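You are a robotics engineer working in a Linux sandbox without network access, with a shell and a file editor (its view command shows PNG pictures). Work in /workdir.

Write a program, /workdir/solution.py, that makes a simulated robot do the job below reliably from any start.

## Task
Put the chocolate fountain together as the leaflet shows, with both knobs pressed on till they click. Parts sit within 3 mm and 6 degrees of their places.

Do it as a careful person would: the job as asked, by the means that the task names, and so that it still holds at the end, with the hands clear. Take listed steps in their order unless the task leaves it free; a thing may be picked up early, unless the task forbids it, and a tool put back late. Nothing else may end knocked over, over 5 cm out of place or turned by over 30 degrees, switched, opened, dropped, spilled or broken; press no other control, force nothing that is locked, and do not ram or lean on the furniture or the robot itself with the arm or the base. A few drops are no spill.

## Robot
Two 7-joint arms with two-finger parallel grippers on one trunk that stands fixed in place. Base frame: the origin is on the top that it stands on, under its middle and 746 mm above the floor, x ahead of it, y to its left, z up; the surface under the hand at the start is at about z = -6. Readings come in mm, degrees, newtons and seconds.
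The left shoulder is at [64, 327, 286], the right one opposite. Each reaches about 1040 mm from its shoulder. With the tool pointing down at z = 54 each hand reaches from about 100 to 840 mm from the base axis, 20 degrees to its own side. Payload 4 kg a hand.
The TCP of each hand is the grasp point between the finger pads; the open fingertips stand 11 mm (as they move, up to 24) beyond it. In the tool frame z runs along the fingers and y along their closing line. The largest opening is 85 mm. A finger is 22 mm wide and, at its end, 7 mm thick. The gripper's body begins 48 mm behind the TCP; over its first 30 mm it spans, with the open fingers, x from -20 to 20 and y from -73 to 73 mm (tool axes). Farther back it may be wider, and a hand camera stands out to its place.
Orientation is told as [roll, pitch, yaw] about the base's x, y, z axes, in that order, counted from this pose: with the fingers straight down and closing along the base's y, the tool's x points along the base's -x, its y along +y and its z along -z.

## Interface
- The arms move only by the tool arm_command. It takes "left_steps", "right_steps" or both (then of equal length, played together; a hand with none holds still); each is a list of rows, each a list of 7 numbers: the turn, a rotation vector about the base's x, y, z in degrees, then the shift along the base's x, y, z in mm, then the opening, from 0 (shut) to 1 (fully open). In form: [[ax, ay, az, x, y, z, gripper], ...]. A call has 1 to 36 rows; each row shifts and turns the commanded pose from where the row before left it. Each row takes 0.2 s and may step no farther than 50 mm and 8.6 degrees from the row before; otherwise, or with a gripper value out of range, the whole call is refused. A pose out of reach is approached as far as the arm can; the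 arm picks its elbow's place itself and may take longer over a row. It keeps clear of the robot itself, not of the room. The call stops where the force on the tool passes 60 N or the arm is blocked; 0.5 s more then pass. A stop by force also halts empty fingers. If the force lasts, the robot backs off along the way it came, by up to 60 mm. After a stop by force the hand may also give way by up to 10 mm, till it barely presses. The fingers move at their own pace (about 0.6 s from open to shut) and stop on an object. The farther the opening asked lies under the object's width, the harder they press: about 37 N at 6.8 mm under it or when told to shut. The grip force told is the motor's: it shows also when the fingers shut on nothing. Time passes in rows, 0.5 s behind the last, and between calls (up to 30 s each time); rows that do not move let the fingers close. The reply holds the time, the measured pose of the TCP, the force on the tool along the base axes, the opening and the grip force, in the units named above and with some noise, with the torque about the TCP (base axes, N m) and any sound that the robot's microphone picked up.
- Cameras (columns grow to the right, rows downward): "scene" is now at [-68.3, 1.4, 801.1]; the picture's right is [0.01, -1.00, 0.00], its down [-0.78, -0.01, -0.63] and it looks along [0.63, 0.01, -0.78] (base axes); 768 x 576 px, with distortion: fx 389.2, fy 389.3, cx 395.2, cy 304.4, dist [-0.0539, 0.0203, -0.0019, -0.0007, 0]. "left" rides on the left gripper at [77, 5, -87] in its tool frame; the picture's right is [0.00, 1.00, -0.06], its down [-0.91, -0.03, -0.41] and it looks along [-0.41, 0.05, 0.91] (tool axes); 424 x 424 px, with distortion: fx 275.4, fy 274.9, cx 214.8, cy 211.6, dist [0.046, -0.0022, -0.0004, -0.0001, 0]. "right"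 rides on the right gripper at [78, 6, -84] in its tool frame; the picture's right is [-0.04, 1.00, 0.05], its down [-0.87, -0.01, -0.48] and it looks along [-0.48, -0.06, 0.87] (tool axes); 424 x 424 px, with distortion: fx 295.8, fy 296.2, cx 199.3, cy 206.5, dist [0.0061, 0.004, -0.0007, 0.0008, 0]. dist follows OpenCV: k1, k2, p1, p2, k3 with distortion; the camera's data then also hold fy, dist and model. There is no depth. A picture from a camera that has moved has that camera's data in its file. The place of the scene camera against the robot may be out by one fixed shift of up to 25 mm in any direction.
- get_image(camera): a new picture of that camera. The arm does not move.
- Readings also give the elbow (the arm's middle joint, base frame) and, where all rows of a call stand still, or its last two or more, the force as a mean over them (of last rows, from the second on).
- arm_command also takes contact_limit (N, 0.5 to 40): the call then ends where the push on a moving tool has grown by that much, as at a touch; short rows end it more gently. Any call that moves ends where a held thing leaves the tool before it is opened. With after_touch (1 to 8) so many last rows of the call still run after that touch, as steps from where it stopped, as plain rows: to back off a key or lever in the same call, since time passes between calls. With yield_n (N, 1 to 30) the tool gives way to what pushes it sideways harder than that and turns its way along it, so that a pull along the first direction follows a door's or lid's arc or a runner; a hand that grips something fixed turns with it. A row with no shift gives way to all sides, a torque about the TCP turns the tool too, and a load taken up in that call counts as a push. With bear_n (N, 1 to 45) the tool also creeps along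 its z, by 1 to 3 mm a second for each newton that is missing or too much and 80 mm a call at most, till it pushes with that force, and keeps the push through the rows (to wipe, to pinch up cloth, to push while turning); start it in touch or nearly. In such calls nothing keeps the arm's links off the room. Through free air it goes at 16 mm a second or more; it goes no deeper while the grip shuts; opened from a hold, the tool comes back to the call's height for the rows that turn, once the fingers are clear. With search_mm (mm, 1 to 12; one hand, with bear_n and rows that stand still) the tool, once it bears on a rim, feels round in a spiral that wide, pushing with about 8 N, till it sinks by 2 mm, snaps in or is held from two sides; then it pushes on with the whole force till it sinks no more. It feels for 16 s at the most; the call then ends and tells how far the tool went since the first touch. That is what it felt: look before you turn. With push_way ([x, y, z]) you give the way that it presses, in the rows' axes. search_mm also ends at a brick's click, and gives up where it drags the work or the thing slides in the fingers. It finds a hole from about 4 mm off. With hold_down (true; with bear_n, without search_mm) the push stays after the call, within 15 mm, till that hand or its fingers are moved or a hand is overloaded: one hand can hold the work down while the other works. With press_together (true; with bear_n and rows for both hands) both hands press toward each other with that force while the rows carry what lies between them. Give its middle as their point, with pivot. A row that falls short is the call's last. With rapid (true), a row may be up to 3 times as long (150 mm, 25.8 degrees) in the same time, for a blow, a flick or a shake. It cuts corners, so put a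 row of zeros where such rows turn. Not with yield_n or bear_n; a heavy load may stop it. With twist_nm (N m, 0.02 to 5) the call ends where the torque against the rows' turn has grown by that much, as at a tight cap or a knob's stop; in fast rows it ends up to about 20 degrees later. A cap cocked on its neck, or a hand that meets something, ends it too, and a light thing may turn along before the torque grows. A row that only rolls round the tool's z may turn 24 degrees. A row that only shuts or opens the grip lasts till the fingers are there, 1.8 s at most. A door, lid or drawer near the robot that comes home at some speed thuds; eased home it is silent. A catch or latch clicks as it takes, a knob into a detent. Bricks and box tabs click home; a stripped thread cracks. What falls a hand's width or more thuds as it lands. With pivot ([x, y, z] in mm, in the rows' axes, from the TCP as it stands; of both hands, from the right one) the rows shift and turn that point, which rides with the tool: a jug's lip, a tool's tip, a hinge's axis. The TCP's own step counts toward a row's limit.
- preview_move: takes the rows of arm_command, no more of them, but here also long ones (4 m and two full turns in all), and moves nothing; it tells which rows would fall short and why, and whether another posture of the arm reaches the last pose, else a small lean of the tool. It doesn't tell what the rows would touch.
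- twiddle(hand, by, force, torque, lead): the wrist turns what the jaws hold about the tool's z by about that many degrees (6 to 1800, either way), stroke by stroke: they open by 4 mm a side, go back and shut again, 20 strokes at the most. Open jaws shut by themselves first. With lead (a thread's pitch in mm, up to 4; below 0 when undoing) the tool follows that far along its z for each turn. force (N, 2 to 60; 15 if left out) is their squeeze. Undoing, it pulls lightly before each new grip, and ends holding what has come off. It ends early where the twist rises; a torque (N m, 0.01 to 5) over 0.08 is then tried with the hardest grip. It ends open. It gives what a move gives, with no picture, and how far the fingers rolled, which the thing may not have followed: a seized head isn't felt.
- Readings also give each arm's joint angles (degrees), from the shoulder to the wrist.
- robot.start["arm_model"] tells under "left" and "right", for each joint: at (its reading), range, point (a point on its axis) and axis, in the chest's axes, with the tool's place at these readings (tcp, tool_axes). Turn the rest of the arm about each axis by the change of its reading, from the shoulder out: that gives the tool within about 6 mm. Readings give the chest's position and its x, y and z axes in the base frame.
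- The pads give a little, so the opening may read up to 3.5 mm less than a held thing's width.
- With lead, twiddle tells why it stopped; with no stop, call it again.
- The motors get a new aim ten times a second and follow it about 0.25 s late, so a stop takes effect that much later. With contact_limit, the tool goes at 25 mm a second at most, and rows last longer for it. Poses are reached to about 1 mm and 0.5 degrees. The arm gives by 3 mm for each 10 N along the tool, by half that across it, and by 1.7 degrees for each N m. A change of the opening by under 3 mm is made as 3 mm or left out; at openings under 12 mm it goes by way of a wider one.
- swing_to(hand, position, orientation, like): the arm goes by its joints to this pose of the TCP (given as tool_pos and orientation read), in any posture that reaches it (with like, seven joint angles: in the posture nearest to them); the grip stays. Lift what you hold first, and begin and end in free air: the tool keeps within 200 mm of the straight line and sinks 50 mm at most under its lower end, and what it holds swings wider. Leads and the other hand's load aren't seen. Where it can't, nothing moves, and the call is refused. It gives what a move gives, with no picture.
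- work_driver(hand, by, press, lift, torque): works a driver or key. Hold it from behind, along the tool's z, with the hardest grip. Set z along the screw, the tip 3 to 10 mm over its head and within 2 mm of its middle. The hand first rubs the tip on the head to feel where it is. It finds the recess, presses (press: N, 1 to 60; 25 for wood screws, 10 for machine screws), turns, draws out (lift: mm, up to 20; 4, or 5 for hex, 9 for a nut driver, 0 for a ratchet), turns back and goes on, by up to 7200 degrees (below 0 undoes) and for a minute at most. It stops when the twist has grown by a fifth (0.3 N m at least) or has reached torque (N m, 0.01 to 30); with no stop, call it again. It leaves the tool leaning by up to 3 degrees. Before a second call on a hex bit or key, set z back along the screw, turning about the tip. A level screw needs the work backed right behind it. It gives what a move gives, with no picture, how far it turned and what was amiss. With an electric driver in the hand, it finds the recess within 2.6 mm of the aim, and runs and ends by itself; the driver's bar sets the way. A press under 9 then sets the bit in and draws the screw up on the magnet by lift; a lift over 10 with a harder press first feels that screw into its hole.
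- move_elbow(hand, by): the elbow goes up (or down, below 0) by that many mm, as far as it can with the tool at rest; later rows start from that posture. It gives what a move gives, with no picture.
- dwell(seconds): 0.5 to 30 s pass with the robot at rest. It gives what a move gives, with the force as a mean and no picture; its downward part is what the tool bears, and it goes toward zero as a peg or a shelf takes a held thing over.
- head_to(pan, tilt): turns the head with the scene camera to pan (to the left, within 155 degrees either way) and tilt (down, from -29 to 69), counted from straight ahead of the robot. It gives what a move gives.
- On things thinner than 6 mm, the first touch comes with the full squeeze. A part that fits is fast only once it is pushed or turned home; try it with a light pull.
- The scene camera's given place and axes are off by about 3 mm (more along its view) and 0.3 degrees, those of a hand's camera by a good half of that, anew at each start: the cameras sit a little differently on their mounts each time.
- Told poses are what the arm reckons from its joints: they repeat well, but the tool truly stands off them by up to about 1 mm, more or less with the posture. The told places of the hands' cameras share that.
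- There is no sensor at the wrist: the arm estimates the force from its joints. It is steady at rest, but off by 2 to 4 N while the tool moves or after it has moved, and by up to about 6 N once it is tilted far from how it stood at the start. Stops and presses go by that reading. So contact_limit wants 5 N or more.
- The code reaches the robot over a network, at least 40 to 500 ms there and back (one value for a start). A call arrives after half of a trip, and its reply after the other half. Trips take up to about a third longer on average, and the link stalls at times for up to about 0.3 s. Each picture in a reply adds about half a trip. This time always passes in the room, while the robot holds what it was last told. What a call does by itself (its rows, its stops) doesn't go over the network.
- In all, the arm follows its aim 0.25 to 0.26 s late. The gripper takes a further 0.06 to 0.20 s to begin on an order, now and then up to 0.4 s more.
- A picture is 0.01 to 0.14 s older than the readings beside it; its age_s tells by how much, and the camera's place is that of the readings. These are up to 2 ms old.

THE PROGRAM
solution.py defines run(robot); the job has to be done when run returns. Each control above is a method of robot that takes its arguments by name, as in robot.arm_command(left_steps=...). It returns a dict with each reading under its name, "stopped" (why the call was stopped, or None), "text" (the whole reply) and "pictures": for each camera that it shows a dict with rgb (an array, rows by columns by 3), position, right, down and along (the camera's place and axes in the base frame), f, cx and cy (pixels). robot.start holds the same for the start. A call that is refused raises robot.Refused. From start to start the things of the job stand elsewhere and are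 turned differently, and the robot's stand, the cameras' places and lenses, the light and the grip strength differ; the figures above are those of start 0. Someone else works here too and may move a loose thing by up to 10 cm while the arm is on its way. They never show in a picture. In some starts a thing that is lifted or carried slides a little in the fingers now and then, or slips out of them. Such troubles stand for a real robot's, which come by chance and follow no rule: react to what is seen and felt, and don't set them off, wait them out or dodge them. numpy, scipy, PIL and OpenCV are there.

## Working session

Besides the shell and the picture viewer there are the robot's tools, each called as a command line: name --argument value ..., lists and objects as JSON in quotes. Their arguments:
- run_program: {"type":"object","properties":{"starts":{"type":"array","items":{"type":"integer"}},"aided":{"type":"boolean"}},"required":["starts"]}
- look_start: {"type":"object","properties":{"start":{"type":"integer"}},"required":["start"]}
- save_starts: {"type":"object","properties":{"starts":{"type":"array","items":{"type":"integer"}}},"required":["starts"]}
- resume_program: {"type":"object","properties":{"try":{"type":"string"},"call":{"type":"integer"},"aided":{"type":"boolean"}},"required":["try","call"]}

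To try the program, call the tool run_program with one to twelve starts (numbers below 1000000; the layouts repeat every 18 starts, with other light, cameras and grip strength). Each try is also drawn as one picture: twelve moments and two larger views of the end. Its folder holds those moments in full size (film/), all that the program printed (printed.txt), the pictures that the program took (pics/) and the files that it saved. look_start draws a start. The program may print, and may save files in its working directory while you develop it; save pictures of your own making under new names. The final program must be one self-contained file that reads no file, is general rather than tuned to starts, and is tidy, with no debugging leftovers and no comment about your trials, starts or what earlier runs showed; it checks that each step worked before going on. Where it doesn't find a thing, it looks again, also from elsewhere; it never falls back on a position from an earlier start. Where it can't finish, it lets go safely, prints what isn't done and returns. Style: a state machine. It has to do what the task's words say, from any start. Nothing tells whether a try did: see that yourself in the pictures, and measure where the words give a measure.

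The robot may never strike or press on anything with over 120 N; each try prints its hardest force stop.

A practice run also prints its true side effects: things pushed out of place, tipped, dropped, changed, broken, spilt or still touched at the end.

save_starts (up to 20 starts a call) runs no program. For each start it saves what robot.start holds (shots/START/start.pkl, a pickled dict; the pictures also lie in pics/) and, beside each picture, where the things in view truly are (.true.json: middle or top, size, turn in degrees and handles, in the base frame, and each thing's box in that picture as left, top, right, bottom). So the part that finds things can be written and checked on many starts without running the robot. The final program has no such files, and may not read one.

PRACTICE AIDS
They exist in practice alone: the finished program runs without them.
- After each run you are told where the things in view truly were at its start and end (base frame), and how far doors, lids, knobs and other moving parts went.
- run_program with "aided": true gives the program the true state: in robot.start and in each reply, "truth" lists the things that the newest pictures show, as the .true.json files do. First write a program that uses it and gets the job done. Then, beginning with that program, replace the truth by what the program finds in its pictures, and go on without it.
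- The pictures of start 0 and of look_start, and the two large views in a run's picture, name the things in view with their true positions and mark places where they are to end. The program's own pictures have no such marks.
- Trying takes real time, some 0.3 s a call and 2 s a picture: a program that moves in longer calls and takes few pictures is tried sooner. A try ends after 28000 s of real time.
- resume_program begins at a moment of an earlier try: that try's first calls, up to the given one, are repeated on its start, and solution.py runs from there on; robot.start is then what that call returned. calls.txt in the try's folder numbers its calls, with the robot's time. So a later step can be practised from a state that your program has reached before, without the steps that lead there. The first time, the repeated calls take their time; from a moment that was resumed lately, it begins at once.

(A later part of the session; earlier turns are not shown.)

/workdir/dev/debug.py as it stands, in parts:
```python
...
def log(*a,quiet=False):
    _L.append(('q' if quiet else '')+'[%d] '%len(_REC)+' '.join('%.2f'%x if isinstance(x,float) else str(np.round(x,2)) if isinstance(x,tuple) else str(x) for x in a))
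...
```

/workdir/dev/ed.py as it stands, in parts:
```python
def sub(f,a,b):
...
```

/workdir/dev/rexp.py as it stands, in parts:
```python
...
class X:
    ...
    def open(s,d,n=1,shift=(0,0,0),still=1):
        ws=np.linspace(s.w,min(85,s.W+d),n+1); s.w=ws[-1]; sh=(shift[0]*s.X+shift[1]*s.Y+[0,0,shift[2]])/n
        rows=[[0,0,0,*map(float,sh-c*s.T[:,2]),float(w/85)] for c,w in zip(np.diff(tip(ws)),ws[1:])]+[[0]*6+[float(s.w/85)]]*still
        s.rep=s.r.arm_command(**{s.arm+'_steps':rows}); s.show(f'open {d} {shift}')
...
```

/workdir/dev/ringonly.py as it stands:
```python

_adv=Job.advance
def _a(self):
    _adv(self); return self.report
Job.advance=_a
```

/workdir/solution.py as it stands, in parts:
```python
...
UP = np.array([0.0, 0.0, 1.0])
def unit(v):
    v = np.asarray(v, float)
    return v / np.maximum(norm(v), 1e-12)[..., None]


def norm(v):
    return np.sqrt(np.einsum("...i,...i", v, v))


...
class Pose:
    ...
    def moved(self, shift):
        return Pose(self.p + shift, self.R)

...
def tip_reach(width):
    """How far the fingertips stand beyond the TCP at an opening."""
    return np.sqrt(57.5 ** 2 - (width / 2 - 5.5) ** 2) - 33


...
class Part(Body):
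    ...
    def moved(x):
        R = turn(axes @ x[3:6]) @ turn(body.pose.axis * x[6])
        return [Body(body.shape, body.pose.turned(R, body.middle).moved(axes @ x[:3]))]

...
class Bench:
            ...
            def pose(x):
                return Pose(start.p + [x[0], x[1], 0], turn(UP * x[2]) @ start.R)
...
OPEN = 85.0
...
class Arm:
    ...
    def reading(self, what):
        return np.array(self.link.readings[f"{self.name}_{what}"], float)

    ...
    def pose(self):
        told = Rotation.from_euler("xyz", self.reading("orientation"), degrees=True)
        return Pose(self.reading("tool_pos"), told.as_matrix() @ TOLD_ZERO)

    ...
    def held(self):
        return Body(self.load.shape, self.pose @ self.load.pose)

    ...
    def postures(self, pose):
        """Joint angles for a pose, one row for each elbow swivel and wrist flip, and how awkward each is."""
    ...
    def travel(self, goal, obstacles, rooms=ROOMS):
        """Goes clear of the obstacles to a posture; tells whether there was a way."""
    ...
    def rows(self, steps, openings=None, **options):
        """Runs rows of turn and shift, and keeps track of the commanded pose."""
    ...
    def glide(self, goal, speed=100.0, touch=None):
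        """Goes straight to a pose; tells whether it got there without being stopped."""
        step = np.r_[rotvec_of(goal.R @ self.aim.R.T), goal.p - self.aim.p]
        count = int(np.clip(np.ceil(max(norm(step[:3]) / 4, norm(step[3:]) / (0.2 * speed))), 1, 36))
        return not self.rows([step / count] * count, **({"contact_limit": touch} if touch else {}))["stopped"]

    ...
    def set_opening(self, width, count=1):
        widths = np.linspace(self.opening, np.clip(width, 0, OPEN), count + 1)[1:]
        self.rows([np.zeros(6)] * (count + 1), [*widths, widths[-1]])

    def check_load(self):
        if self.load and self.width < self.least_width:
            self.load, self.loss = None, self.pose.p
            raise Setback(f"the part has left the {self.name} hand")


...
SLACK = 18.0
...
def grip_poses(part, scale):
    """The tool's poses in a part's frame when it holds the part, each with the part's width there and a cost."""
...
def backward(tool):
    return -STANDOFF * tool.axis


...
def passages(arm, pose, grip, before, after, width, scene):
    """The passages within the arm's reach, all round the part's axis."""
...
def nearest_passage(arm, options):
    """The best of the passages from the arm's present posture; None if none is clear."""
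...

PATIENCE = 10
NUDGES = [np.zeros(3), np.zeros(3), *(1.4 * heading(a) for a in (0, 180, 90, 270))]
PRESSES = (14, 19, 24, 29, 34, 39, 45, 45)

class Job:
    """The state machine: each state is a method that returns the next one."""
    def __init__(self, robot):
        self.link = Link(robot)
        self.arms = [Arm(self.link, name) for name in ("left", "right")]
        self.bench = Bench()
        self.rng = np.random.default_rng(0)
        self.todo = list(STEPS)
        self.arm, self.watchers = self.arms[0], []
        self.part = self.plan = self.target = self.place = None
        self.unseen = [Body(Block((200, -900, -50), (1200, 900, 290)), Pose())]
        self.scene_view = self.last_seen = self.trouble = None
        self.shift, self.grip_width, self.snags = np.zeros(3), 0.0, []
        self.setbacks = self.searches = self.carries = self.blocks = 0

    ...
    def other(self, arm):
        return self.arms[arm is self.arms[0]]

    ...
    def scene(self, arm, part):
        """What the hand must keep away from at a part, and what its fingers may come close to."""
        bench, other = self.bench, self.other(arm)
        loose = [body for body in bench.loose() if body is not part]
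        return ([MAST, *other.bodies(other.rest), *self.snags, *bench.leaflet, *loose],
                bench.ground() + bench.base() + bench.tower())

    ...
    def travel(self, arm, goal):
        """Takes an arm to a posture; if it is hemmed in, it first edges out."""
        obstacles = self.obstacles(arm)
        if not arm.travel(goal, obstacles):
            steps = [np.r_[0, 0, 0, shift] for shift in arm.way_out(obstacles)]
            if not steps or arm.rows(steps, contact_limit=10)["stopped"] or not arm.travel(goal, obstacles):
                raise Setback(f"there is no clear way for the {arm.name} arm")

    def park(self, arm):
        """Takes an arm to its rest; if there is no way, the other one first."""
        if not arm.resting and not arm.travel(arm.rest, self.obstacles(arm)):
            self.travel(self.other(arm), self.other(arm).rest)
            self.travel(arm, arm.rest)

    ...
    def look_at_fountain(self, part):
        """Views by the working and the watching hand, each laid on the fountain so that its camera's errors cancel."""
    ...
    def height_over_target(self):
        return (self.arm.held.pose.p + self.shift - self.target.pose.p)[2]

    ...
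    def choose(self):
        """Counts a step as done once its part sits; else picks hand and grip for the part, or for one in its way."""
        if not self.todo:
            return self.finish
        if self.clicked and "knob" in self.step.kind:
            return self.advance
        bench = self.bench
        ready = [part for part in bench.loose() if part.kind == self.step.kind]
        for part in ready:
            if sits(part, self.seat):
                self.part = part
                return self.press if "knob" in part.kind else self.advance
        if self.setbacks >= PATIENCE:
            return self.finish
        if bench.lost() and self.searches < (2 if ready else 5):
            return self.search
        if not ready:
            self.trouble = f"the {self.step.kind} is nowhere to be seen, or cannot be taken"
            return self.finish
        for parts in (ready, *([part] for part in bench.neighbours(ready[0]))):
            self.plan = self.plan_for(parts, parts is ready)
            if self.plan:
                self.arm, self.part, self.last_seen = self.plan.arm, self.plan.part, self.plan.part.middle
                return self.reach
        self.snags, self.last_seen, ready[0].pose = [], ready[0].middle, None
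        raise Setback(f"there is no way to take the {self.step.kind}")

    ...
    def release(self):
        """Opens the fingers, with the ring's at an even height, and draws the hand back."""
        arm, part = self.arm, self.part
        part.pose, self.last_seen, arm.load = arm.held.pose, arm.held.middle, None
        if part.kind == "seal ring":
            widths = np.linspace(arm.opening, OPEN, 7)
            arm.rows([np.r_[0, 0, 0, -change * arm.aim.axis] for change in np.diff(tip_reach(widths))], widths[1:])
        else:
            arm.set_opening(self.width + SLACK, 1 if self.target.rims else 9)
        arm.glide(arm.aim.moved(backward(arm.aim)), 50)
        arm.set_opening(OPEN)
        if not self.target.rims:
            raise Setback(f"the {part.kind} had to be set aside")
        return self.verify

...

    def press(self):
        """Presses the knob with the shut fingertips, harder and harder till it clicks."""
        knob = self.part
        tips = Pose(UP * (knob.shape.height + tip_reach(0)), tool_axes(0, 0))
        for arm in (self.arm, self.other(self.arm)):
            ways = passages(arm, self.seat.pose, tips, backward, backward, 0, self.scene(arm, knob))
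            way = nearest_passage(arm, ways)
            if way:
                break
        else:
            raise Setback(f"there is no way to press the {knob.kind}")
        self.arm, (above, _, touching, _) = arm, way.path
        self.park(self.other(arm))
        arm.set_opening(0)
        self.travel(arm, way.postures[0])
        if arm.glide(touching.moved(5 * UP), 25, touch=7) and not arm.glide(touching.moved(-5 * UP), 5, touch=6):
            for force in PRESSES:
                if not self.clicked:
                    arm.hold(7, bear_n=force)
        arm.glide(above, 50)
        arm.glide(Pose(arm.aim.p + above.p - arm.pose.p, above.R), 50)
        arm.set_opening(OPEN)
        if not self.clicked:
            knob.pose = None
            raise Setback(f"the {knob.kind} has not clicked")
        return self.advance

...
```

```bash
cd /workdir && cat src/g_plan.py dev/debug.py dev/ring3.py dev/ringpic.py dev/ringpic2.py
```

```text
# ------------------------------------------------------------------ planning

# seat: where the part's foot ends, in the fountain's frame; rims: the heights of its foot at which it
# starts to slide over something; top: the highest point under it.
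Step = collections.namedtuple("Step", "kind seat rims top")
STEPS = [
    Step("seal ring", (0, 0, 60), (76,), 92),
    Step("auger", (0, 0, 76), (92,), 92),
    Step("tube", (0, 0, 67), (223, 84), 234),
    Step("large tier", (0, 0, 83), (109,), 234),
    Step("tube", (0, 0, 121), (223, 129), 234),
    Step("medium tier", (0, 0, 137), (163,), 234),
    Step("tube", (0, 0, 175), (223, 183), 234),
    Step("small tier", (0, 0, 191), (217,), 237),
    Step("crown", (0, 0, 229), (237,), 237),
    Step("heat knob", (-29.7, 140, 41), (51,), 51),
    Step("motor knob", (29.7, 140, 41), (51,), 51),
]


def own_frame(_):
    return [Pose()]


def if_inverted(part):
    """The frames in which an overturned part is gripped: upside down, and for a tier on the wall of its rim."""
    if part.pose.axis[2] > -0.2:
        return []
    if "tier" not in part.kind:
        return [Pose(UP * part.shape.height, turn([0, 180, 0]))]
    rim, knee = (np.r_[0, part.shape.a[corners].mean(axis=0)] for corners in ([0, 1], [2, -1]))
    return [Pose(knee, turn_onto(UP, rim - knee) @ turn(UP * side)) for side in (0, 180)]


def if_lying(part):
    return [Pose()] if abs(part.pose.axis[2]) < 0.5 else []


def by_the_ends(part):
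    """The frames in which a lying part is gripped from end to end."""
    return [Pose(part.shape.middle, turn([side, 0, 0])) for side in (90, -90) for _ in if_lying(part)]


# low: how far down the part the pads come; width: the part's width there; tilts: of the tool against its axis;
# makeshifts: other tilts for cramped or far places, each with how far the pads' ends lie beyond the axis;
# frames: gives the frames on the part in which all this counts.
Grip = collections.namedtuple("Grip", "low width tilts makeshifts frames", defaults=[(), own_frame])
STEEP = ((20, -6.5), (10, -6.5), (0, -6.5), (0, 6.5), (-6, 6.5), (-14, 6.5), (-24, 2), (-35, -6))
ACROSS = [(side * tilt, side * 4.5) for tilt in (90, 74, 106, 58, 122) for side in (1, -1)]
ENDWISE = [(0, 0)]
KNOB_GRIPS = [Grip(7, 26.8, (0, 10, 20, 30, 45)), Grip(4, 26.8, (52, 60, 70), STEEP),
              Grip(3, 26.8, (0, 25, 50, 56), STEEP, if_inverted), Grip(-5, 26.8, (), ACROSS, if_lying),
              Grip(-5, 17.9, (), ENDWISE, by_the_ends)]
RIM_GRIP = Grip(3, 4, (0, 25, 40, 52, 62, 68), (), if_inverted)
GRIPS = {
    "seal ring": [Grip(1.2, 46, (0, 10, 20, 30),
                       ((50, 10.5), (40, 9.5), (0, -5), (0, 5), (-10, -5), (-20, -7), (-30, -8.5)))],
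    "auger": [Grip(122, 20.6, (0, 15, 30, 45, 60, 75, 90)),
              *(Grip(low, 20.6, (60, 75, 90, 100)) for low in (100, 80, 60)),
              *(Grip(low, 20.6, (), ACROSS[:6], if_lying) for low in (100, 65, 35))],
    "tube": [Grip(38.5, 30.4, (15, 30, 45, 52, 60, 70, 80, 90, 98, 106, 114), STEEP),
             Grip(35, 41, (15, 45, 55), STEEP, if_inverted), Grip(9, 41, (), ACROSS, if_lying),
             Grip(-7, 62, (), ENDWISE, by_the_ends)],
    "large tier": [Grip(25, 46, (30, 45, 52, 60, 70, 80), STEEP), RIM_GRIP],
    "medium tier": [Grip(25, 46, (15, 30, 45, 52, 60, 70, 80), STEEP), RIM_GRIP],
    "small tier": [Grip(25, 46, (0, 15, 30, 45, 60), STEEP), RIM_GRIP],
    "crown": [Grip(14, 54, (0, 15, 30, 45, 60, 75), STEEP), Grip(13, 40.4, (0, 25, 50, 56), STEEP, if_inverted),
              Grip(11, 54, (), ACROSS, if_lying), Grip(-7, 26.6, (), ENDWISE, by_the_ends)],
    "heat knob": KNOB_GRIPS,
    "motor knob": KNOB_GRIPS,
}
MAKESHIFT_COST = 10.0
STANDOFF = 70.0
HOVER = 14.0
SLACK = 18.0
LIFT = 45.0
SQUEEZE = 10.0
RING_SQUEEZE = 9.0
CARRY_COSTS = 1 / np.array([300, 300, 200, 300, 60, 100, 150])
MAST = Body(Block((-160, -70, 0), (40, 70, 880)), Pose())

# Where a part is to be set down from a rise above it, past rims at some heights over that pose.
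Target = collections.namedtuple("Target", "pose rise rims")
Plan = collections.namedtuple("Plan", "cost arm part grip pick")


def grip_poses(part, scale):
    """The tool's poses in a part's frame when it holds the part, each with the part's width there and a cost."""
    for low, width, tilts, makeshifts, frames in GRIPS[part.kind]:
        options = [(tilt, None, 0) for tilt in tilts] + [(*makeshift, MAKESHIFT_COST) for makeshift in makeshifts]
        for frame, (tilt, beyond, cost) in itertools.product(frames(part), options):
            axes = tool_axes(0, tilt)
            sine, rise = abs(axes[0, 2]), axes[2, 2]
            if beyond is None:
                beyond = min(12 * np.sqrt(sine), part.shape.radius - 1.5 - 11 * abs(rise) if tilt > 48 else np.inf)
            tips = np.array([beyond, 0, low * scale + 11 * sine + 26 * max(0.0, rise)])
            yield frame @ Pose(tips - tip_reach(width * scale) * axes[:, 2], axes), width * scale, cost + abs(tilt) / 30


def crowding(balls, loose, fixed):
    """A cost for how near the hand's balls come to things; only the fingers may come close to what is fixed."""
    fingers, body = balls[balls[:, 3] < 12], balls[balls[:, 3] >= 12]
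    finger_room, body_room = gaps(fingers, loose), gaps(body, loose + fixed)
    if finger_room < 2.5 or body_room < 9 or gaps(fingers, fixed) < 0:
        return np.inf
    return 4 * max(0.0, 1 - finger_room / 16) ** 2 + 4 * max(0.0, 1 - body_room / 28) ** 2


def backward(tool):
    return -STANDOFF * tool.axis


def upward(rise):
    return lambda _: rise * UP


class Passage:
    """A way for the tool to come straight to a part's pose and to leave it again."""

    def __init__(self, arm, pose, path, postures, awkwardness, width, scene):
        self.arm, self.pose, self.path, self.postures = arm, pose, path, postures
        self.awkwardness, self.width, self.scene = awkwardness, width, scene

    def cost(self):
        width, (loose, fixed) = self.width, self.scene
        if gaps(self.arm.link_balls(self.postures), loose + fixed).min() < 12:
            return np.inf
        first, _, tool, last = self.path
        stations = [(hand_balls(round(width + SLACK)), tool.moved((end.p - tool.p) * share))
                    for end in (first, last) for share in (0, 0.15, 0.35, 0.6, 1)]
        stations.append((hand_balls(round(width)), tool))
        balls = [np.c_[pose(local[:, :3]), local[:, 3]] for local, pose in stations]
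        return self.awkwardness + crowding(np.concatenate(balls), loose, fixed)


def passages(arm, pose, grip, before, after, width, scene):
    """The passages within the arm's reach, all round the part's axis."""
    found = []
    for azimuth in range(0, 360, 10):
        turned = pose @ Pose(R=turn(UP * azimuth))
        tool = turned @ grip
        path = [tool.moved(shift) for shift in (before(tool), before(tool) / 2, 0, after(tool))]
        joints, costs = map(np.array, zip(*map(arm.postures, path)))
        costs = costs.max(axis=0) + np.abs(np.diff(joints, axis=0)).max(axis=(0, 2)) / 40 + 3 * tool.R[2, 1] ** 2
        for rows in np.split(np.arange(len(costs)), 2):
            row = rows[costs[rows].argmin()]
            if costs[row] < 7:
                found.append(Passage(arm, turned, path, joints[:, row], costs[row], width, scene))
    return found


def nearest_passage(arm, options):
    """The best of the passages from the arm's present posture; None if none is clear."""
    best, least = None, np.inf
    for passage in sorted(options, key=lambda option: option.awkwardness):
        effort = np.abs(passage.postures[0] - arm.joints) @ CARRY_COSTS
        if effort + passage.awkwardness < least and effort + passage.cost < least:
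            best, least = passage, effort + passage.cost
    return best


class Hold:
    """One grip of one arm on a part."""

    def __init__(self, arm, part, lift, scene, grip, width, cost):
        self.arm, self.part, self.lift, self.scene, self.grip, self.width = arm, part, lift, scene, grip, width
        self.cost = cost + max(0.0, -arm.side * part.middle[1]) / 300

    def picks(self):
        """The passages for taking the part, unless none of them is clear."""
        found = passages(self.arm, self.part.pose, self.grip, backward, upward(self.lift), self.width, self.scene)
        return found if any(passage.cost < np.inf for passage in found) else []

    def places(self, target):
        return passages(self.arm, target.pose, self.grip, upward(target.rise), backward, self.width, self.scene)


def plan_move(holds, target):
    """The best way to take a part by one of the holds and to set it down on the target; None if there is none."""
    best = Plan(np.inf, *[None] * 4)
    for hold in sorted(holds, key=lambda option: option.cost):
        places = hold.cost < best.cost and hold.picks and hold.places(target)
        if not places:
            continue
        arm, picks = hold.arm, hold.picks
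        lifted, hovering = np.array([p.postures[-1] for p in picks]), np.array([p.postures[0] for p in places])
        effort = np.abs(lifted[:, None] - hovering) @ CARRY_COSTS + np.abs(lifted - arm.rest)[:, 4:5] / 200 + hold.cost
        bounds = effort + np.add.outer([p.awkwardness for p in picks], [p.awkwardness for p in places])
        for i, j in zip(*np.unravel_index(np.argsort(bounds, axis=None), bounds.shape)):
            if bounds[i, j] >= best.cost:
                break
            if picks[i].cost < np.inf and effort[i, j] + picks[i].cost + places[j].cost < best.cost:
                best = Plan(effort[i, j] + picks[i].cost + places[j].cost, arm, hold.part, hold.grip, picks[i])
    return best if best.arm else None


def vantages(arm, points, earlier, distances, tilts, hiders, rng):
    """Postures from which the arm's camera shows the points, best first.

    Earlier tells for each former view which points it showed, and from which way.
    """
    need = 0.4 ** sum((seen for seen, _ in earlier), np.zeros(len(points)))
    options = []
    for target in rng.choice(points, 500, p=need / need.sum()):
        axes = tool_axes(bearing(target - arm.shoulder) + rng.uniform(-110, 110), rng.uniform(*tilts))
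        tool = Pose(target - axes @ (arm.camera.p + rng.uniform(*distances) * arm.camera.axis), axes)
        joints, costs = arm.postures(tool)
        if costs.min() < 2.5:
            camera = tool @ arm.camera
            x, y, z = camera.local(points).T
            seen = (np.abs(x) < 0.6 * z) & (y > -0.6 * z) & (y < np.where(np.abs(x) < 0.25 * z, 0.5, 0.1) * z)
            for body in hiders:
                seen[seen] = ~body.hides(points[seen], camera.p)
            worth = need * seen * np.minimum(distances[0] / z, z / distances[0])
            for before, way in earlier:
                worth = worth * np.where(before, 0.15 + 0.85 * norm(np.cross(way, unit(camera.p - points))), 1)
            posture = joints[costs.argmin()]
            options.append((worth.sum() / (1 + np.abs(posture - arm.joints).max() / 600), posture))
    return [posture for worth, posture in sorted(options, key=lambda option: -option[0]) if worth > 0]




import pickle,traceback,time
np.set_printoptions(precision=2,suppress=True,linewidth=170,legacy='1.25')
_L=[]; _REC=[]; _SNAP={}; _J=[]; _TR={}
def log(*a,quiet=False):
    _L.append(('q' if quiet else '')+'[%d] '%len(_REC)+' '.join('%.2f'%x if isinstance(x,float) else str(np.round(x,2)) if isinstance(x,tuple) else str(x) for x in a))
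def _pp(p): return None if p is None else (p.p.copy(),p.R.copy())
def _snap():
    if not _J or not _J[0].bench.fountain: return
    j=_J[0]; b=j.bench
    _SNAP[len(_REC)]=dict(fountain=_pp(b.fountain),scale=b.scale,mounts={k:_pp(v) for k,v in b.mounts.items()},tints=dict(b.board_tints),
        leaflet=[(x.shape.low,x.shape.high,_pp(x.pose)) for x in b.leaflet],parts=[(p.kind,_pp(p.pose),p.seated) for p in b.parts],
        load=j.arm.load and _pp(j.arm.load.pose),arm=j.arm.name,part=j.part and b.parts.index(j.part),todo=len(j.todo),state=_J[1],shift=j.shift.copy())
class _Rec:
    def __init__(s,r): s.r=r; s.Refused=r.Refused; s.start=r.start
    def __getattr__(s,k):
        def f(**a):
            try: rep=getattr(s.r,k)(**a)
            except s.Refused as e: _REC.append((k,a,str(e))); log('REFUSED',k,str(e)); raise
            _REC.append((k,a,rep))
            if k=='get_image': _snap()
            if rep.get('heard'): log('   HEARD',rep['heard'])
            if rep.get('stopped') and 'as much as was asked' not in rep['stopped']: log('   STOP',k,rep.get('stopped'))
            return rep
        return f
def _wrap(name):
    f=getattr(Job,name)
    def g(self):
        t=time.process_time(); _J[:]=[self,name]
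        if self.link.readings['clock']>6000 or t>4000: raise RuntimeError('debug guard')
        try: r=f(self)
        except Setback as e: log('SETBACK in',name,str(e)); raise
        if name=='choose' and r==self.reach:
            p=self.plan; log('== plan',p.part.kind,p.arm.name,p.part.middle.round(),'tilt',round(angle_between(p.grip.axis,-UP)),'az',round(bearing((p.pick.pose@p.grip).R[:,1]))+90,'cost',float(p.pick.cost),float(p.cost),'cpu',time.process_time()-t,'clock',self.link.readings['clock'])
        if name in('survey','search'): log(name.upper(),self.bench.fountain.p,float(self.bench.scale*100),'cpu',time.process_time()-t,'lost',[p.kind for p in self.bench.lost()])
        if name=='report': log('REPORT',[s.kind for s in self.todo],self.link.readings['clock'])
        return r
    g.__name__=name
    setattr(Job,name,g)
_seen=False
for _n in list(vars(Job)):
    _seen|=_n=='overview'
    if _seen and callable(vars(Job)[_n]) and vars(Job)[_n].__code__.co_argcount==1: _wrap(_n)
def run(robot):
    try: Job(_Rec(robot)).run()
    except Exception: log(traceback.format_exc()); print(_L[-1][-400:])
    open('log.txt','w').write('\n'.join(_L)+'\n')
    for k,a,r in _REC:
        for p in (r.get('pictures') or {}).values() if isinstance(r,dict) else (): p['rgb']=cv2.imencode('.png',np.asarray(p['rgb']))[1]
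    pickle.dump((robot.start,_REC),open('rec.pkl','wb')); pickle.dump(_SNAP,open('snap.pkl','wb'))
import pickle,glob,numpy as np,sys
from scipy.spatial.transform import Rotation
for d in sorted(sum([glob.glob('/workdir/runs/'+a) for a in sys.argv[1:]],[])):
    st,R=pickle.load(open(d+'/rec.pkl','rb')); SS=pickle.load(open(d+'/snap.pkl','rb')); S=SS[max(SS)]; p,Rm=S['fountain']; s=S['scale']
    v=[i for i in SS if SS[i]['state']=='verify' and SS[i]['todo']==11]
    if not v: continue
    i=max(v); r=[x[2] for x in R[:i] if isinstance(x[2],dict) and 'left_orientation' in x[2]][-1]; arm=SS[i]['arm']; T=Rotation.from_euler('xyz',r[arm+'_orientation'],degrees=True).as_matrix()@np.diag([-1,1,-1])
    Y=T[:,1]; X=np.cross(Y,[0,0,-1]); out=[]
    for n,(k,a,r) in enumerate(R):
        if isinstance(r,dict) and i-11<n<i-2:
            for t in r.get('truth') or []:
                if 'ring' in t['name']:
                    c=np.array(t['centre']); o=np.r_[c[:2]-p[:2],0]; q=np.array(r[arm+'_tool_pos'])-p
                    if c[2]-p[2]-63.25*s<5: out.append(f"[w{r[arm+'_gripper_width']-46*s:.1f} y{q@Y:.1f}]({o@X:.1f},{o@Y:.1f},{c[2]-p[2]-63.25*s:.0f})")
    print(d[14:],'tilt %.0f'%np.degrees(np.arccos(-T[2,2])),' '.join(out))
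exec(open('/workdir/dev/offl.py').read())
for run in sys.argv[1:]:
    o=Off(run); o.survey(False); b=o.job.bench; sh=part_shapes(b.scale); seat=Pose(b.at(STEPS[0].seat))
    num=lambda f:int(os.path.basename(f)[:3]); F=o.files[15:]
    pairs=[(a,c) for a,c in zip(F,F[1:]) if num(c)==num(a)+1][:11]; out=[]
    for a,c in pairs[2:]:
        V=[o.view(a),o.view(c)]; ring=Body(sh['seal ring'],seat)
        for v in V: b.register(v,seat.p,[ring],(1.5,1.5,1))
        r=refit(V,nearby(V,ring,3),b.base(),(2,2,.3),.3,(3,1.5,1.5))
        m=support(V,r,b.base())[0]
        if m>.3: out.append('%d:%s=%.1f'%(num(a),(r.pose.p-seat.p)[:2].round(1),norm((r.pose.p-seat.p)[:2])))
    print(run,b.fountain.p,'%.3f'%b.scale,' '.join(out),flush=True)
exec(open('/workdir/dev/offl.py').read())
ims=[]
for spec in sys.argv[1:]:
    run,*nums=spec.split(':')
    o=Off(run); o.survey(False); b=o.job.bench; sh=part_shapes(b.scale); seat=Pose(b.at(STEPS[0].seat))
    for n in map(int,nums):
        V=o.span(n,n+1); ring=Body(sh['seal ring'],seat); tube=Body(sh['tube'],Pose(b.at(STEPS[2].seat))); aug=Body(sh['auger'],Pose(b.at(STEPS[1].seat)))
        for v in V: b.register(v,seat.p,[ring,tube,aug],(1.5,1.5,1))
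        t=refit(V,nearby(V,tube,3),b.base()+[aug],(2,2,1),2,(3,1.5,1.5))
        r=refit(V,nearby(V,ring,4),b.base()+[t,aug],(2,2,.3),.3,(3,1.5,1.5))
        print(run,n,'ring',r.pose.p-seat.p,'%.1f'%norm((r.pose.p-seat.p)[:2]),'%.2f'%support(V,r,b.base()+[t,aug])[0],'tube',t.pose.p-tube.pose.p,'%.1f'%angle_between(t.pose.axis,UP),flush=True)
        for v in V:
            u=v.pixels(seat.p+5*UP).astype(int); k=5
            im=cv2.resize(v.rgb[:,:,::-1].clip(0,255).astype(np.uint8),None,fx=k,fy=k,interpolation=cv2.INTER_CUBIC)
            for q in v.trace(r,[t,aug])[1]: cv2.circle(im,(int((q[0]+.5)*k),int((q[1]+.5)*k)),1,(0,255,0),-1)
            ims.append(im[(u[1]-42)*k:(u[1]+42)*k,(u[0]-42)*k:(u[0]+42)*k])
while len(ims)%4: ims.append(ims[0]*0)
cv2.imwrite('/tmp/r.png',np.vstack([np.hstack(ims[i:i+4]) for i in range(0,len(ims),4)]))
```

```bash
cd /workdir && ls runs | tail -80 | tr '\n' ' '; echo; grep -H "over seal ring" runs/*/log.txt | tail -40; cat dev/ed.py; free -m; df -h /workdir | tail -1
```

```text
021_start106 021_start107 021_start108 021_start97 021_start98 021_start99 022_start109 022_start110 022_start111 022_start112 022_start113 022_start114 023_start113 024_start113 027_start113 028_start109 028_start112 028_start113 029_start85 029_start87 029_start88 029_start90 030_start85 030_start87 030_start88 030_start90 030_start91 030_start93 031_start85 031_start87 031_start91 031_start93 032_start115 032_start116 032_start117 032_start118 032_start119 032_start120 032_start121 032_start122 032_start123 034_start119 035_start100 035_start102 035_start104 035_start108 035_start110 035_start122 035_start98 035_start99 036_start100 036_start105 036_start97 036_start99 037_start100 037_start105 037_start97 037_start99 038_start124 038_start125 038_start126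 038_start127 038_start128 038_start129 038_start130 038_start131 038_start132 038_start133 040_start128 042_start140 042_start141 042_start142 042_start143 042_start144 042_start145 044_start141 045_start141 046_start141 047_start141 048_start141 
runs/019_start88/log.txt:[80] over seal ring 2 [0.71 0.72 0.21 0.71] [-1.96  0.05  0.43] 0.79
runs/019_start89/log.txt:[86] over seal ring 2 [0.65 0.65 0.22 0.65] [-1.77  0.63  0.38] 0.26
runs/019_start90/log.txt:[83] over seal ring 2 [0.71 0.71 0.26 0.71] [-0.47  2.37  0.26] 0.52
runs/019_start91/log.txt:[84] over seal ring 2 [0.67 0.67 0.24 0.67] [0.72 1.9  0.39] 0.61
runs/019_start92/log.txt:[84] over seal ring 2 [0.73 0.73 0.2  0.74] [2.13 0.16 0.73] 0.56
runs/019_start93/log.txt:[83] over seal ring 2 [0.72 0.72 0.24 0.72] [-0.69  2.11  0.59] 0.89
runs/019_start94/log.txt:[94] over seal ring 2 [0.68 0.7  0.21 0.65] [1.75 1.39 0.59] 0.93
runs/019_start95/log.txt:[130] over seal ring 2 [0.69 0.69 0.23 0.69] [-1.22 -1.56  0.35] 1.14
runs/019_start96/log.txt:[79] over seal ring 2 [0.7  0.7  0.33 0.7 ] [-1.67 -1.15  0.11] 0.90
runs/027_start113/log.txt:[90] over seal ring 2 [0.7  0.7  0.29 0.7 ] [-1.3  -1.41  0.17] 0.64
runs/029_start85/log.txt:[80] over seal ring 2 [0.67 0.67 0.18 0.67] [-0.27 -2.    0.66] 0.84
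runs/029_start87/log.txt:[87] over seal ring 2 [0.69 0.69 0.2  0.68] [1.51 1.67 0.09] 1.05
runs/029_start88/log.txt:[78] over seal ring 2 [0.71 0.71 0.23 0.7 ] [-1.87  0.06  0.57] 0.71
runs/029_start90/log.txt:[86] over seal ring 2 [0.68 0.68 0.24 0.68] [-0.35 -0.7   0.33] 0.44
runs/030_start85/log.txt:[80] over seal ring 2 [0.68 0.67 0.21 0.68] [-0.54 -2.09  0.51] 0.55
runs/030_start87/log.txt:[88] over seal ring 2 [0.71 0.71 0.25 0.71] [-1.62 -1.17  0.1 ] 0.99
runs/030_start88/log.txt:[75] over seal ring 2 [0.71 0.71 0.22 0.71] [-1.82  0.12  0.44] 0.61
runs/030_start90/log.txt:[86] over seal ring 2 [0.67 0.67 0.2  0.67] [-1.15  0.81  0.3 ] 0.66
runs/030_start91/log.txt:[90] over seal ring 2 [0.7  0.7  0.28 0.7 ] [-0.92 -1.77  0.49] 0.61
runs/030_start93/log.txt:[87] over seal ring 2 [0.71 0.71 0.25 0.71] [-0.47  2.16  0.56] 0.89
runs/031_start85/log.txt:[80] over seal ring 2 [0.66 0.67 0.17 0.66] [-0.1  -2.01  0.72] 1.01
runs/031_start87/log.txt:[91] over seal ring 2 [0.71 0.71 0.26 0.71] [-1.58 -1.13  0.03] 0.98
runs/031_start91/log.txt:[86] over seal ring 2 [0.69 0.68 0.26 0.69] [0.48 1.51 0.35] 0.69
runs/031_start93/log.txt:[86] over seal ring 2 [0.71 0.71 0.24 0.71] [-0.19  1.98  0.45] 0.17
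runs/035_start100/log.txt:[82] over seal ring 2 [0.71 0.7  0.24 0.71] [0.42 0.36 0.28] 1.29
runs/035_start102/log.txt:[87] over seal ring 2 [0.68 0.68 0.24 0.68] [0.12 0.71 0.37] 0.38
runs/035_start108/log.txt:[80] over seal ring 2 [0.73 0.72 0.41 0.73] [1.02 0.   0.61] 0.68
runs/035_start110/log.txt:[86] over seal ring 2 [0.75 0.75 0.29 0.75] [ 1.95 -0.32  0.39] 0.44
runs/035_start122/log.txt:[87] over seal ring 2 [0.76 0.76 0.28 0.76] [1.12 1.17 0.49] 1.17
runs/035_start98/log.txt:[91] over seal ring 4 [ 0.    0.   -0.08 -0.08] [ 0.01  0.26 -0.75] 1.18
runs/035_start98/log.txt:[126] over seal ring 2 [0.71 0.71 0.21 0.7 ] [1.69 1.45 0.15] 1.54
runs/035_start99/log.txt:[84] over seal ring 2 [0.72 0.72 0.25 0.67] [1.17 1.74 0.38] 0.25
runs/036_start100/log.txt:[91] over seal ring 2 [0.68 0.67 0.24 0.68] [0.96 1.64 0.07] 0.29
runs/036_start105/log.txt:[79] over seal ring 2 [0.69 0.69 0.3  0.69] [-1.62 -1.2   0.27] 0.90
runs/036_start97/log.txt:[105] over seal ring 2 [0.64 0.64 0.26 0.64] [-0.3   2.09  0.84] 0.89
runs/036_start99/log.txt:[104] over seal ring 2 [0.73 0.73 0.38 0.73] [-0.05 -1.95  0.68] 0.96
runs/037_start100/log.txt:[92] over seal ring 2 [0.7 0.7 0.2 0.7] [-1.56 -1.22  0.19] 0.34
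runs/037_start105/log.txt:[85] over seal ring 2 [0.69 0.69 0.3  0.69] [-1.65 -1.15  0.25] 0.81
runs/037_start97/log.txt:[107] over seal ring 2 [0.64 0.64 0.25 0.64] [-0.22  2.09  0.7 ] 0.71
runs/037_start99/log.txt:[104] over seal ring 2 [0.73 0.73 0.23 0.73] [ 0.5  -1.94  0.62] 0.48
def sub(f,a,b):
    f='/workdir/src/'+{'a':'a_head','b':'b_geom','c':'c_model','d':'d_view','e':'e_find','z':'e_zbench','f':'f_arm','g':'g_plan','h':'h_job'}[f]+'.py'
    s=open(f).read()
    if isinstance(a,tuple):
        assert s.count(a[0])==1,(f,a[0],s.count(a[0])); i=s.index(a[0]); k=s.index(a[1],i+1); s=s[:i]+b+s[k:]
    else:
        assert s.count(a)==1,(f,a,s.count(a)); s=s.replace(a,b)
    open(f,'w').write(s)
               total        used        free      shared  buff/cache   available
Mem:            3984         341        3684          13         167        3643
Swap:              0           0           0
/dev/vda        252G  9.6G   72G  12% /
```

```bash
cd /workdir && python3 dev/ring3.py '035*' '036*' '037*' '030*' 2>&1 | cut -c1-260; cat src/b_geom.py | head -120
```

```text
030_start85 tilt 0 [w-3.6 y1.2](1.7,1.8,2) [w-3.6 y1.4](1.7,1.8,2) [w11.9 y1.3](1.0,-2.2,1) [w1.8 y1.3](1.3,-0.2,1) [w42.4 y0.8](0.8,2.9,1) [w42.4 y0.8](0.8,2.9,1) [w42.4 y0.8](0.8,2.9,1)
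030_start87 tilt 0 [w-3.3 y0.6](-0.6,1.5,0) [w-3.3 y0.6](-0.0,0.8,0) [w12.6 y0.6](-0.0,0.8,0) [w1.8 y0.6](-0.0,0.8,0) [w39.5 y0.3](0.1,2.2,0) [w39.5 y0.8](0.1,2.2,0) [w39.5 y0.8](0.1,2.2,0)
030_start88 tilt 0 [w-3.5 y0.7](-0.1,-0.2,1) [w-3.5 y0.6](-0.1,-0.2,0) [w11.5 y0.5](-0.1,-0.2,1) [w0.7 y1.0](-0.1,0.8,0) [w42.4 y0.8](-0.1,1.8,0) [w42.4 y0.7](-0.1,1.8,0) [w42.4 y0.7](-0.1,1.8,0)
030_start90 tilt 20 [w-3.5 y0.8](0.2,-2.0,-1) [w-3.5 y1.1](-0.1,-1.1,-1) [w-3.5 y0.7](-0.7,-2.4,1) [w11.6 y0.8](-0.1,-1.1,-1) [w1.8 y1.0](-0.1,-1.1,-1) [w40.4 y1.1](-0.1,-1.1,-1) [w40.4 y0.6](-0.1,-1.1,-1) [w40.4 y0.4](-0.1,-1.1,-1)
030_start91 tilt 0 [w-4.2 y0.7](2.0,0.3,4) [w-3.9 y0.5](2.0,0.3,1) [w-3.9 y0.7](2.4,1.3,0) [w12.0 y0.2](0.7,-3.4,1) [w2.0 y0.1](1.0,-2.5,0) [w40.6 y-0.1](0.5,2.0,0) [w40.6 y0.4](0.5,2.0,0) [w40.6 y0.5](0.5,2.0,0)
030_start93 tilt 0 [w-3.4 y0.3](-0.4,-0.1,2) [w-3.2 y-0.2](-0.4,-0.1,1) [w11.8 y0.4](0.0,3.0,2) [w2.1 y-0.1](0.2,2.0,1) [w41.2 y0.4](-1.1,-2.3,1) [w41.2 y0.2](-1.1,-2.3,1) [w41.2 y0.1](-1.1,-2.3,1)
035_start100 tilt 10 [w-3.3 y0.1](0.2,-0.7,-1) [w-3.3 y0.4](0.2,-0.7,-1) [w-3.3 y0.4](0.2,-0.7,-1) [w-3.3 y0.2](0.2,-0.7,-1) [w-3.3 y0.2](0.2,-0.7,-1) [w40.8 y-0.0](0.2,-0.7,-1) [w40.8 y-0.2](0.2,-0.7,-1) [w40.8 y-0.1](0.2,-0.7,-1)
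035_start102 tilt 20 [w-4.3 y1.1](1.9,1.0,1) [w-4.3 y1.3](1.9,1.0,1) [w41.8 y0.9](0.9,0.0,1) [w41.8 y0.4](0.9,0.0,1) [w41.8 y0.2](0.9,0.0,1)
035_start108 tilt 30 [w-4.5 y-0.6](0.4,0.2,-0) [w-4.5 y-0.5](0.4,0.2,-0) [w-4.5 y-0.4](0.4,0.2,-0) [w-4.0 y0.2](0.4,0.2,-0) [w-4.0 y0.2](0.4,0.2,-0) [w40.3 y-0.1](0.7,1.2,-0) [w40.3 y-0.1](0.7,1.2,-0) [w40.3 y-0.2](0.7,1.2,-0)
035_start110 tilt 40 [w-3.2 y0.6](-0.2,-1.5,1) [w-3.2 y0.5](-0.2,-1.5,1) [w-3.2 y0.7](-0.2,-1.5,1) [w-3.2 y0.7](-0.2,-1.5,1) [w40.0 y0.6](-0.4,-6.0,5) [w39.6 y0.4](0.4,1.6,1) [w39.6 y0.5](0.4,1.6,1)
035_start122 tilt 40 [w-4.0 y0.5](0.8,0.1,0) [w-3.7 y0.5](0.8,0.1,0) [w41.1 y0.1](0.2,-1.1,0) [w41.1 y1.0](0.2,-1.1,0) [w41.1 y1.4](0.2,-1.1,0)
035_start98 tilt 0 [w-3.8 y-0.9](0.3,-1.2,2) [w-3.8 y-0.7](0.3,-1.2,1) [w40.6 y0.3](-1.6,-1.9,1) [w41.0 y-0.2](-1.6,-1.9,1) [w41.0 y-0.2](-1.6,-1.9,1)
035_start99 tilt 0 [w-4.0 y0.5](1.4,0.4,0) [w-4.0 y0.6](1.4,0.4,0) [w39.4 y0.7](0.7,-2.7,0) [w39.4 y0.6](1.2,-1.9,0) [w39.4 y0.7](1.2,-1.9,0)
036_start100 tilt 0 [w-3.3 y0.3](2.3,0.5,0) [w-3.3 y0.4](2.3,0.5,-1) [w40.5 y0.1](-0.4,-1.2,-1) [w40.5 y0.7](-0.4,-1.2,-1) [w40.5 y0.7](-0.4,-1.2,-1)
036_start105 tilt 0 [w-3.6 y0.6](0.4,-0.3,1) [w-3.6 y0.5](1.1,0.4,1) [w39.1 y0.9](0.6,2.6,1) [w39.1 y0.8](0.6,2.6,1) [w39.1 y0.7](0.6,2.6,1)
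036_start97 tilt 0 [w-4.2 y-0.1](0.7,-0.4,0) [w-4.2 y-0.3](0.7,-0.4,0) [w40.1 y-0.4](0.7,1.6,0) [w40.1 y0.3](0.7,1.6,0) [w40.1 y0.2](0.7,1.6,0)
036_start99 tilt 0 [w-3.3 y-0.5](-2.0,-1.1,1) [w-3.3 y-0.2](-2.0,-1.1,1) [w39.4 y0.4](0.0,-2.1,0) [w39.4 y0.8](0.0,-2.1,0) [w39.4 y0.8](0.0,-2.1,0)
037_start100 tilt 0 [w-4.3 y0.8](0.2,1.0,1) [w-4.3 y0.8](0.2,1.0,-0) [w40.8 y0.9](-0.7,3.1,-0) [w40.8 y0.7](0.1,2.5,-0) [w40.8 y1.0](0.1,2.5,-0)
037_start105 tilt 0 [w-3.1 y0.7](1.2,0.5,1) [w-3.1 y0.8](1.2,0.5,1) [w39.6 y0.6](0.7,2.6,1) [w39.6 y1.3](0.7,2.6,1) [w39.6 y1.4](0.7,2.6,1)
037_start97 tilt 0 [w-4.2 y0.4](0.9,0.5,1) [w-3.7 y0.1](0.9,-0.5,-0) [w40.1 y0.3](0.8,1.5,-0) [w40.1 y-0.1](0.8,1.5,-0) [w40.1 y0.2](0.8,1.5,-0)
037_start99 tilt 0 [w-4.4 y0.4](-0.0,0.0,1) [w-4.0 y0.4](-0.0,0.0,0) [w39.7 y0.7](-1.0,-2.0,0) [w39.7 y0.8](-1.0,-2.0,0) [w39.7 y1.0](-1.0,-2.0,0)
# ------------------------------------------------------------------ geometry

UP = np.array([0.0, 0.0, 1.0])


def unit(v):
    v = np.asarray(v, float)
    return v / np.maximum(norm(v), 1e-12)[..., None]


def norm(v):
    return np.sqrt(np.einsum("...i,...i", v, v))


def turn(rotvec):
    """Rotation matrix of a rotation vector in degrees."""
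    return Rotation.from_rotvec(np.array(rotvec, float), degrees=True).as_matrix()


def rotvec_of(matrix):
    return Rotation.from_matrix(matrix).as_rotvec(degrees=True)


def angle_between(a, b):
    return np.degrees(np.arccos(np.clip(np.sum(unit(a) * unit(b), axis=-1), -1, 1)))


def turn_onto(a, b):
    """The smallest rotation that takes direction a to direction b."""
    axis = np.cross(a, b)
    if norm(axis) < 1e-9:
        axis = np.cross(a, [0.6, 0.8, 0.0])
    return turn(unit(axis) * angle_between(a, b))


def heading(degrees):
    return np.array([np.cos(np.radians(degrees)), np.sin(np.radians(degrees)), 0.0])


def bearing(v):
    return float(np.degrees(np.arctan2(v[1], v[0])))


class Pose:
    """A rigid placement: rotation R, then shift p."""

    def __init__(self, p=(0, 0, 0), R=None):
        self.p = np.array(p, float)
        self.R = np.eye(3) if R is None else R

    def __matmul__(self, other):
        return Pose(self.R @ other.p + self.p, self.R @ other.R)

    def __call__(self, points):
        return np.asarray(points, float) @ self.R.T + self.p

    def local(self, points):
        return (np.asarray(points, float) - self.p) @ self.R

    def inverse(self):
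        return Pose(-self.p @ self.R, self.R.T)

    def moved(self, shift):
        return Pose(self.p + shift, self.R)

    def turned(self, R, about):
        return Pose(R @ (self.p - about) + about, R @ self.R)

    @property
    def axis(self):
        return self.R[:, 2]


class Revolved:
    """A solid of revolution about z, from its counter-clockwise (radius, height) profile."""

    SPINS = [np.eye(3)]

    def __init__(self, profile, scale=1.0):
        self.a = np.array(profile, float) * scale
        self.along = np.roll(self.a, -1, axis=0) - self.a
        self.length = norm(self.along)
        self.normal = self.along[:, ::-1] * [1, -1] / self.length[:, None]
        self.real = self.a[:, 0] + self.along[:, 0] / 2 > 0
        self.sharp = np.sum(self.normal * np.roll(self.normal, 1, axis=0), axis=1) < 0.88
        self.radius, self.height = self.a.max(axis=0)
        self.middle = UP * (self.height + self.a[:, 1].min()) / 2
        self.reach = norm(self.a - [0, self.middle[2]]).max()
        self.can_lie = self.height > 0.96 * self.radius
        self.reversible = np.allclose(self.a[::-1], self.a * [1, -1] + [0, self.height])

    def filled(self):
        """The solid with its hollows filled."""
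        corners = np.concatenate([self.a, [(0, self.a[:, 1].min()), (0, self.height)]])
        return Revolved(corners[ConvexHull(corners).vertices])

    def slim(self):
        """The solid made so much thinner that it lies inside its own outline."""
        return Revolved(self.a * [0.95, 1])

    def distance(self, points):
        """Signed distance of the points from the solid."""
        q = np.stack([norm(points[:, :2]), points[:, 2]], axis=1)[:, None] - self.a[self.real]
        along = self.along[self.real]
        t = np.clip(np.sum(q * along, axis=2) / self.length[self.real] ** 2, 0, 1)
        nearest = norm(q - t[..., None] * along).min(axis=1)
        spans = (q[..., 1] >= 0) != (q[..., 1] >= along[:, 1])
        outward = (q[..., 1] * along[:, 0] - q[..., 0] * along[:, 1]) * along[:, 1] > 0
        return np.where(np.sum(spans & outward, axis=1) % 2, -nearest, nearest)

    def hides(self, points, eye):
        """Which of the points the solid hides from the eye."""
        ray = unit(eye - points)
        a, along, (nr, nz) = self.a[self.real], self.along[self.real], self.normal[self.real].T
        k = nr * a[:, 0] + nz * (a[:, 1] - points[:, 2:])
        m = nz * ray[:, 2:]
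        qa = nr ** 2 * np.sum(ray[:, :2] ** 2, axis=1)[:, None] - m ** 2
        qb = nr ** 2 * np.sum(ray[:, :2] * points[:, :2], axis=1)[:, None] + k * m
```

```bash
cd /workdir && python3 - <<'PY'
exec(open('/workdir/dev/ed.py').read())
sub('f','''    def check_load(self):''','''    def spread(self, width, count=1):
        """Sets the opening while the fingertips stay at one height."""
        widths = np.r_[np.linspace(self.opening, width, count + 1), [width] * 3]
        self.rows([np.r_[0, 0, 0, -change * self.aim.axis] for change in np.diff(tip_reach(widths))], widths[1:])

    def check_load(self):''')
sub('h',('''        """Opens the fingers, with the ring's at an even height''','''        arm.glide(arm.aim.moved(backward(arm.aim)), 50)'''),'''        """Opens the fingers, in one wide flick for the ring that clings to them, and draws the hand back."""
        arm, part = self.arm, self.part
        log("release", self.height_over_target(), arm.reading("contact_force"))
        part.pose, self.last_seen, arm.load = arm.held.pose, arm.held.middle, None
        if part.kind == "seal ring":
            arm.spread(OPEN)
        else:
            arm.set_opening(self.width + SLACK, 1 if self.target.rims else 9)
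''')
sub('h','''                return self.press if "knob" in part.kind else self.advance
''','''                return self.press if "knob" in part.kind else self.centre if part.kind == "seal ring" else self.advance
''')
sub('h','''    def press(self):''','''    def centre(self):
        """Pushes a ring that lies to one side of its seat to the middle, by shutting the pads to its width."""
        arm, ring, seat = self.arm, self.part, self.seat.pose
        offset = (ring.pose.p - seat.p) * [1, 1, 0]
        self.centrings += 1
        log("centre", offset)
        if norm(offset) < RING_PLAY or self.centrings > 4:
            return self.advance
        ways = [way for grip, _, _ in grip_poses(ring, self.bench.scale)
                for way in passages(arm, seat.moved(2.5 * UP), grip, backward, backward, OPEN - SLACK, self.scene(arm, ring))
                if abs(way.path[0].R[:, 1] @ unit(offset)) > 0.93]
        way = nearest_passage(arm, ways)
        if not way:
            return self.advance
        above, _, around, _ = way.path
        self.watchers = []
        self.park(self.other(arm))
        self.travel(arm, way.postures[0])
        self.look_at_fountain(ring)
        width = 2 * ring.shape.radius
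        if arm.glide(around.moved((tip_reach(width) - tip_reach(OPEN)) * around.axis - self.shift), 25, touch=7):
            arm.spread(width, 6)
            arm.spread(OPEN)
        arm.glide(above, 50)
        return self.verify

    def press(self):''')
sub('h','self.setbacks = self.searches = self.carries = self.blocks = 0','self.setbacks = self.searches = self.carries = self.blocks = self.centrings = 0')
sub('h','PATIENCE = 10\n','PATIENCE = 10\nRING_PLAY = 1.0\n')
PY
cat > dev/upto.py <<'PY'

_adv=Job.advance
def _a(self):
    r=_adv(self); return self.report if len(self.todo)<=11-_UPTO else r
Job.advance=_a
PY
cat src/*.py dev/debug.py dev/ringonly.py > solution.py; python3 -c "import solution"
```

```text
(no output)
```

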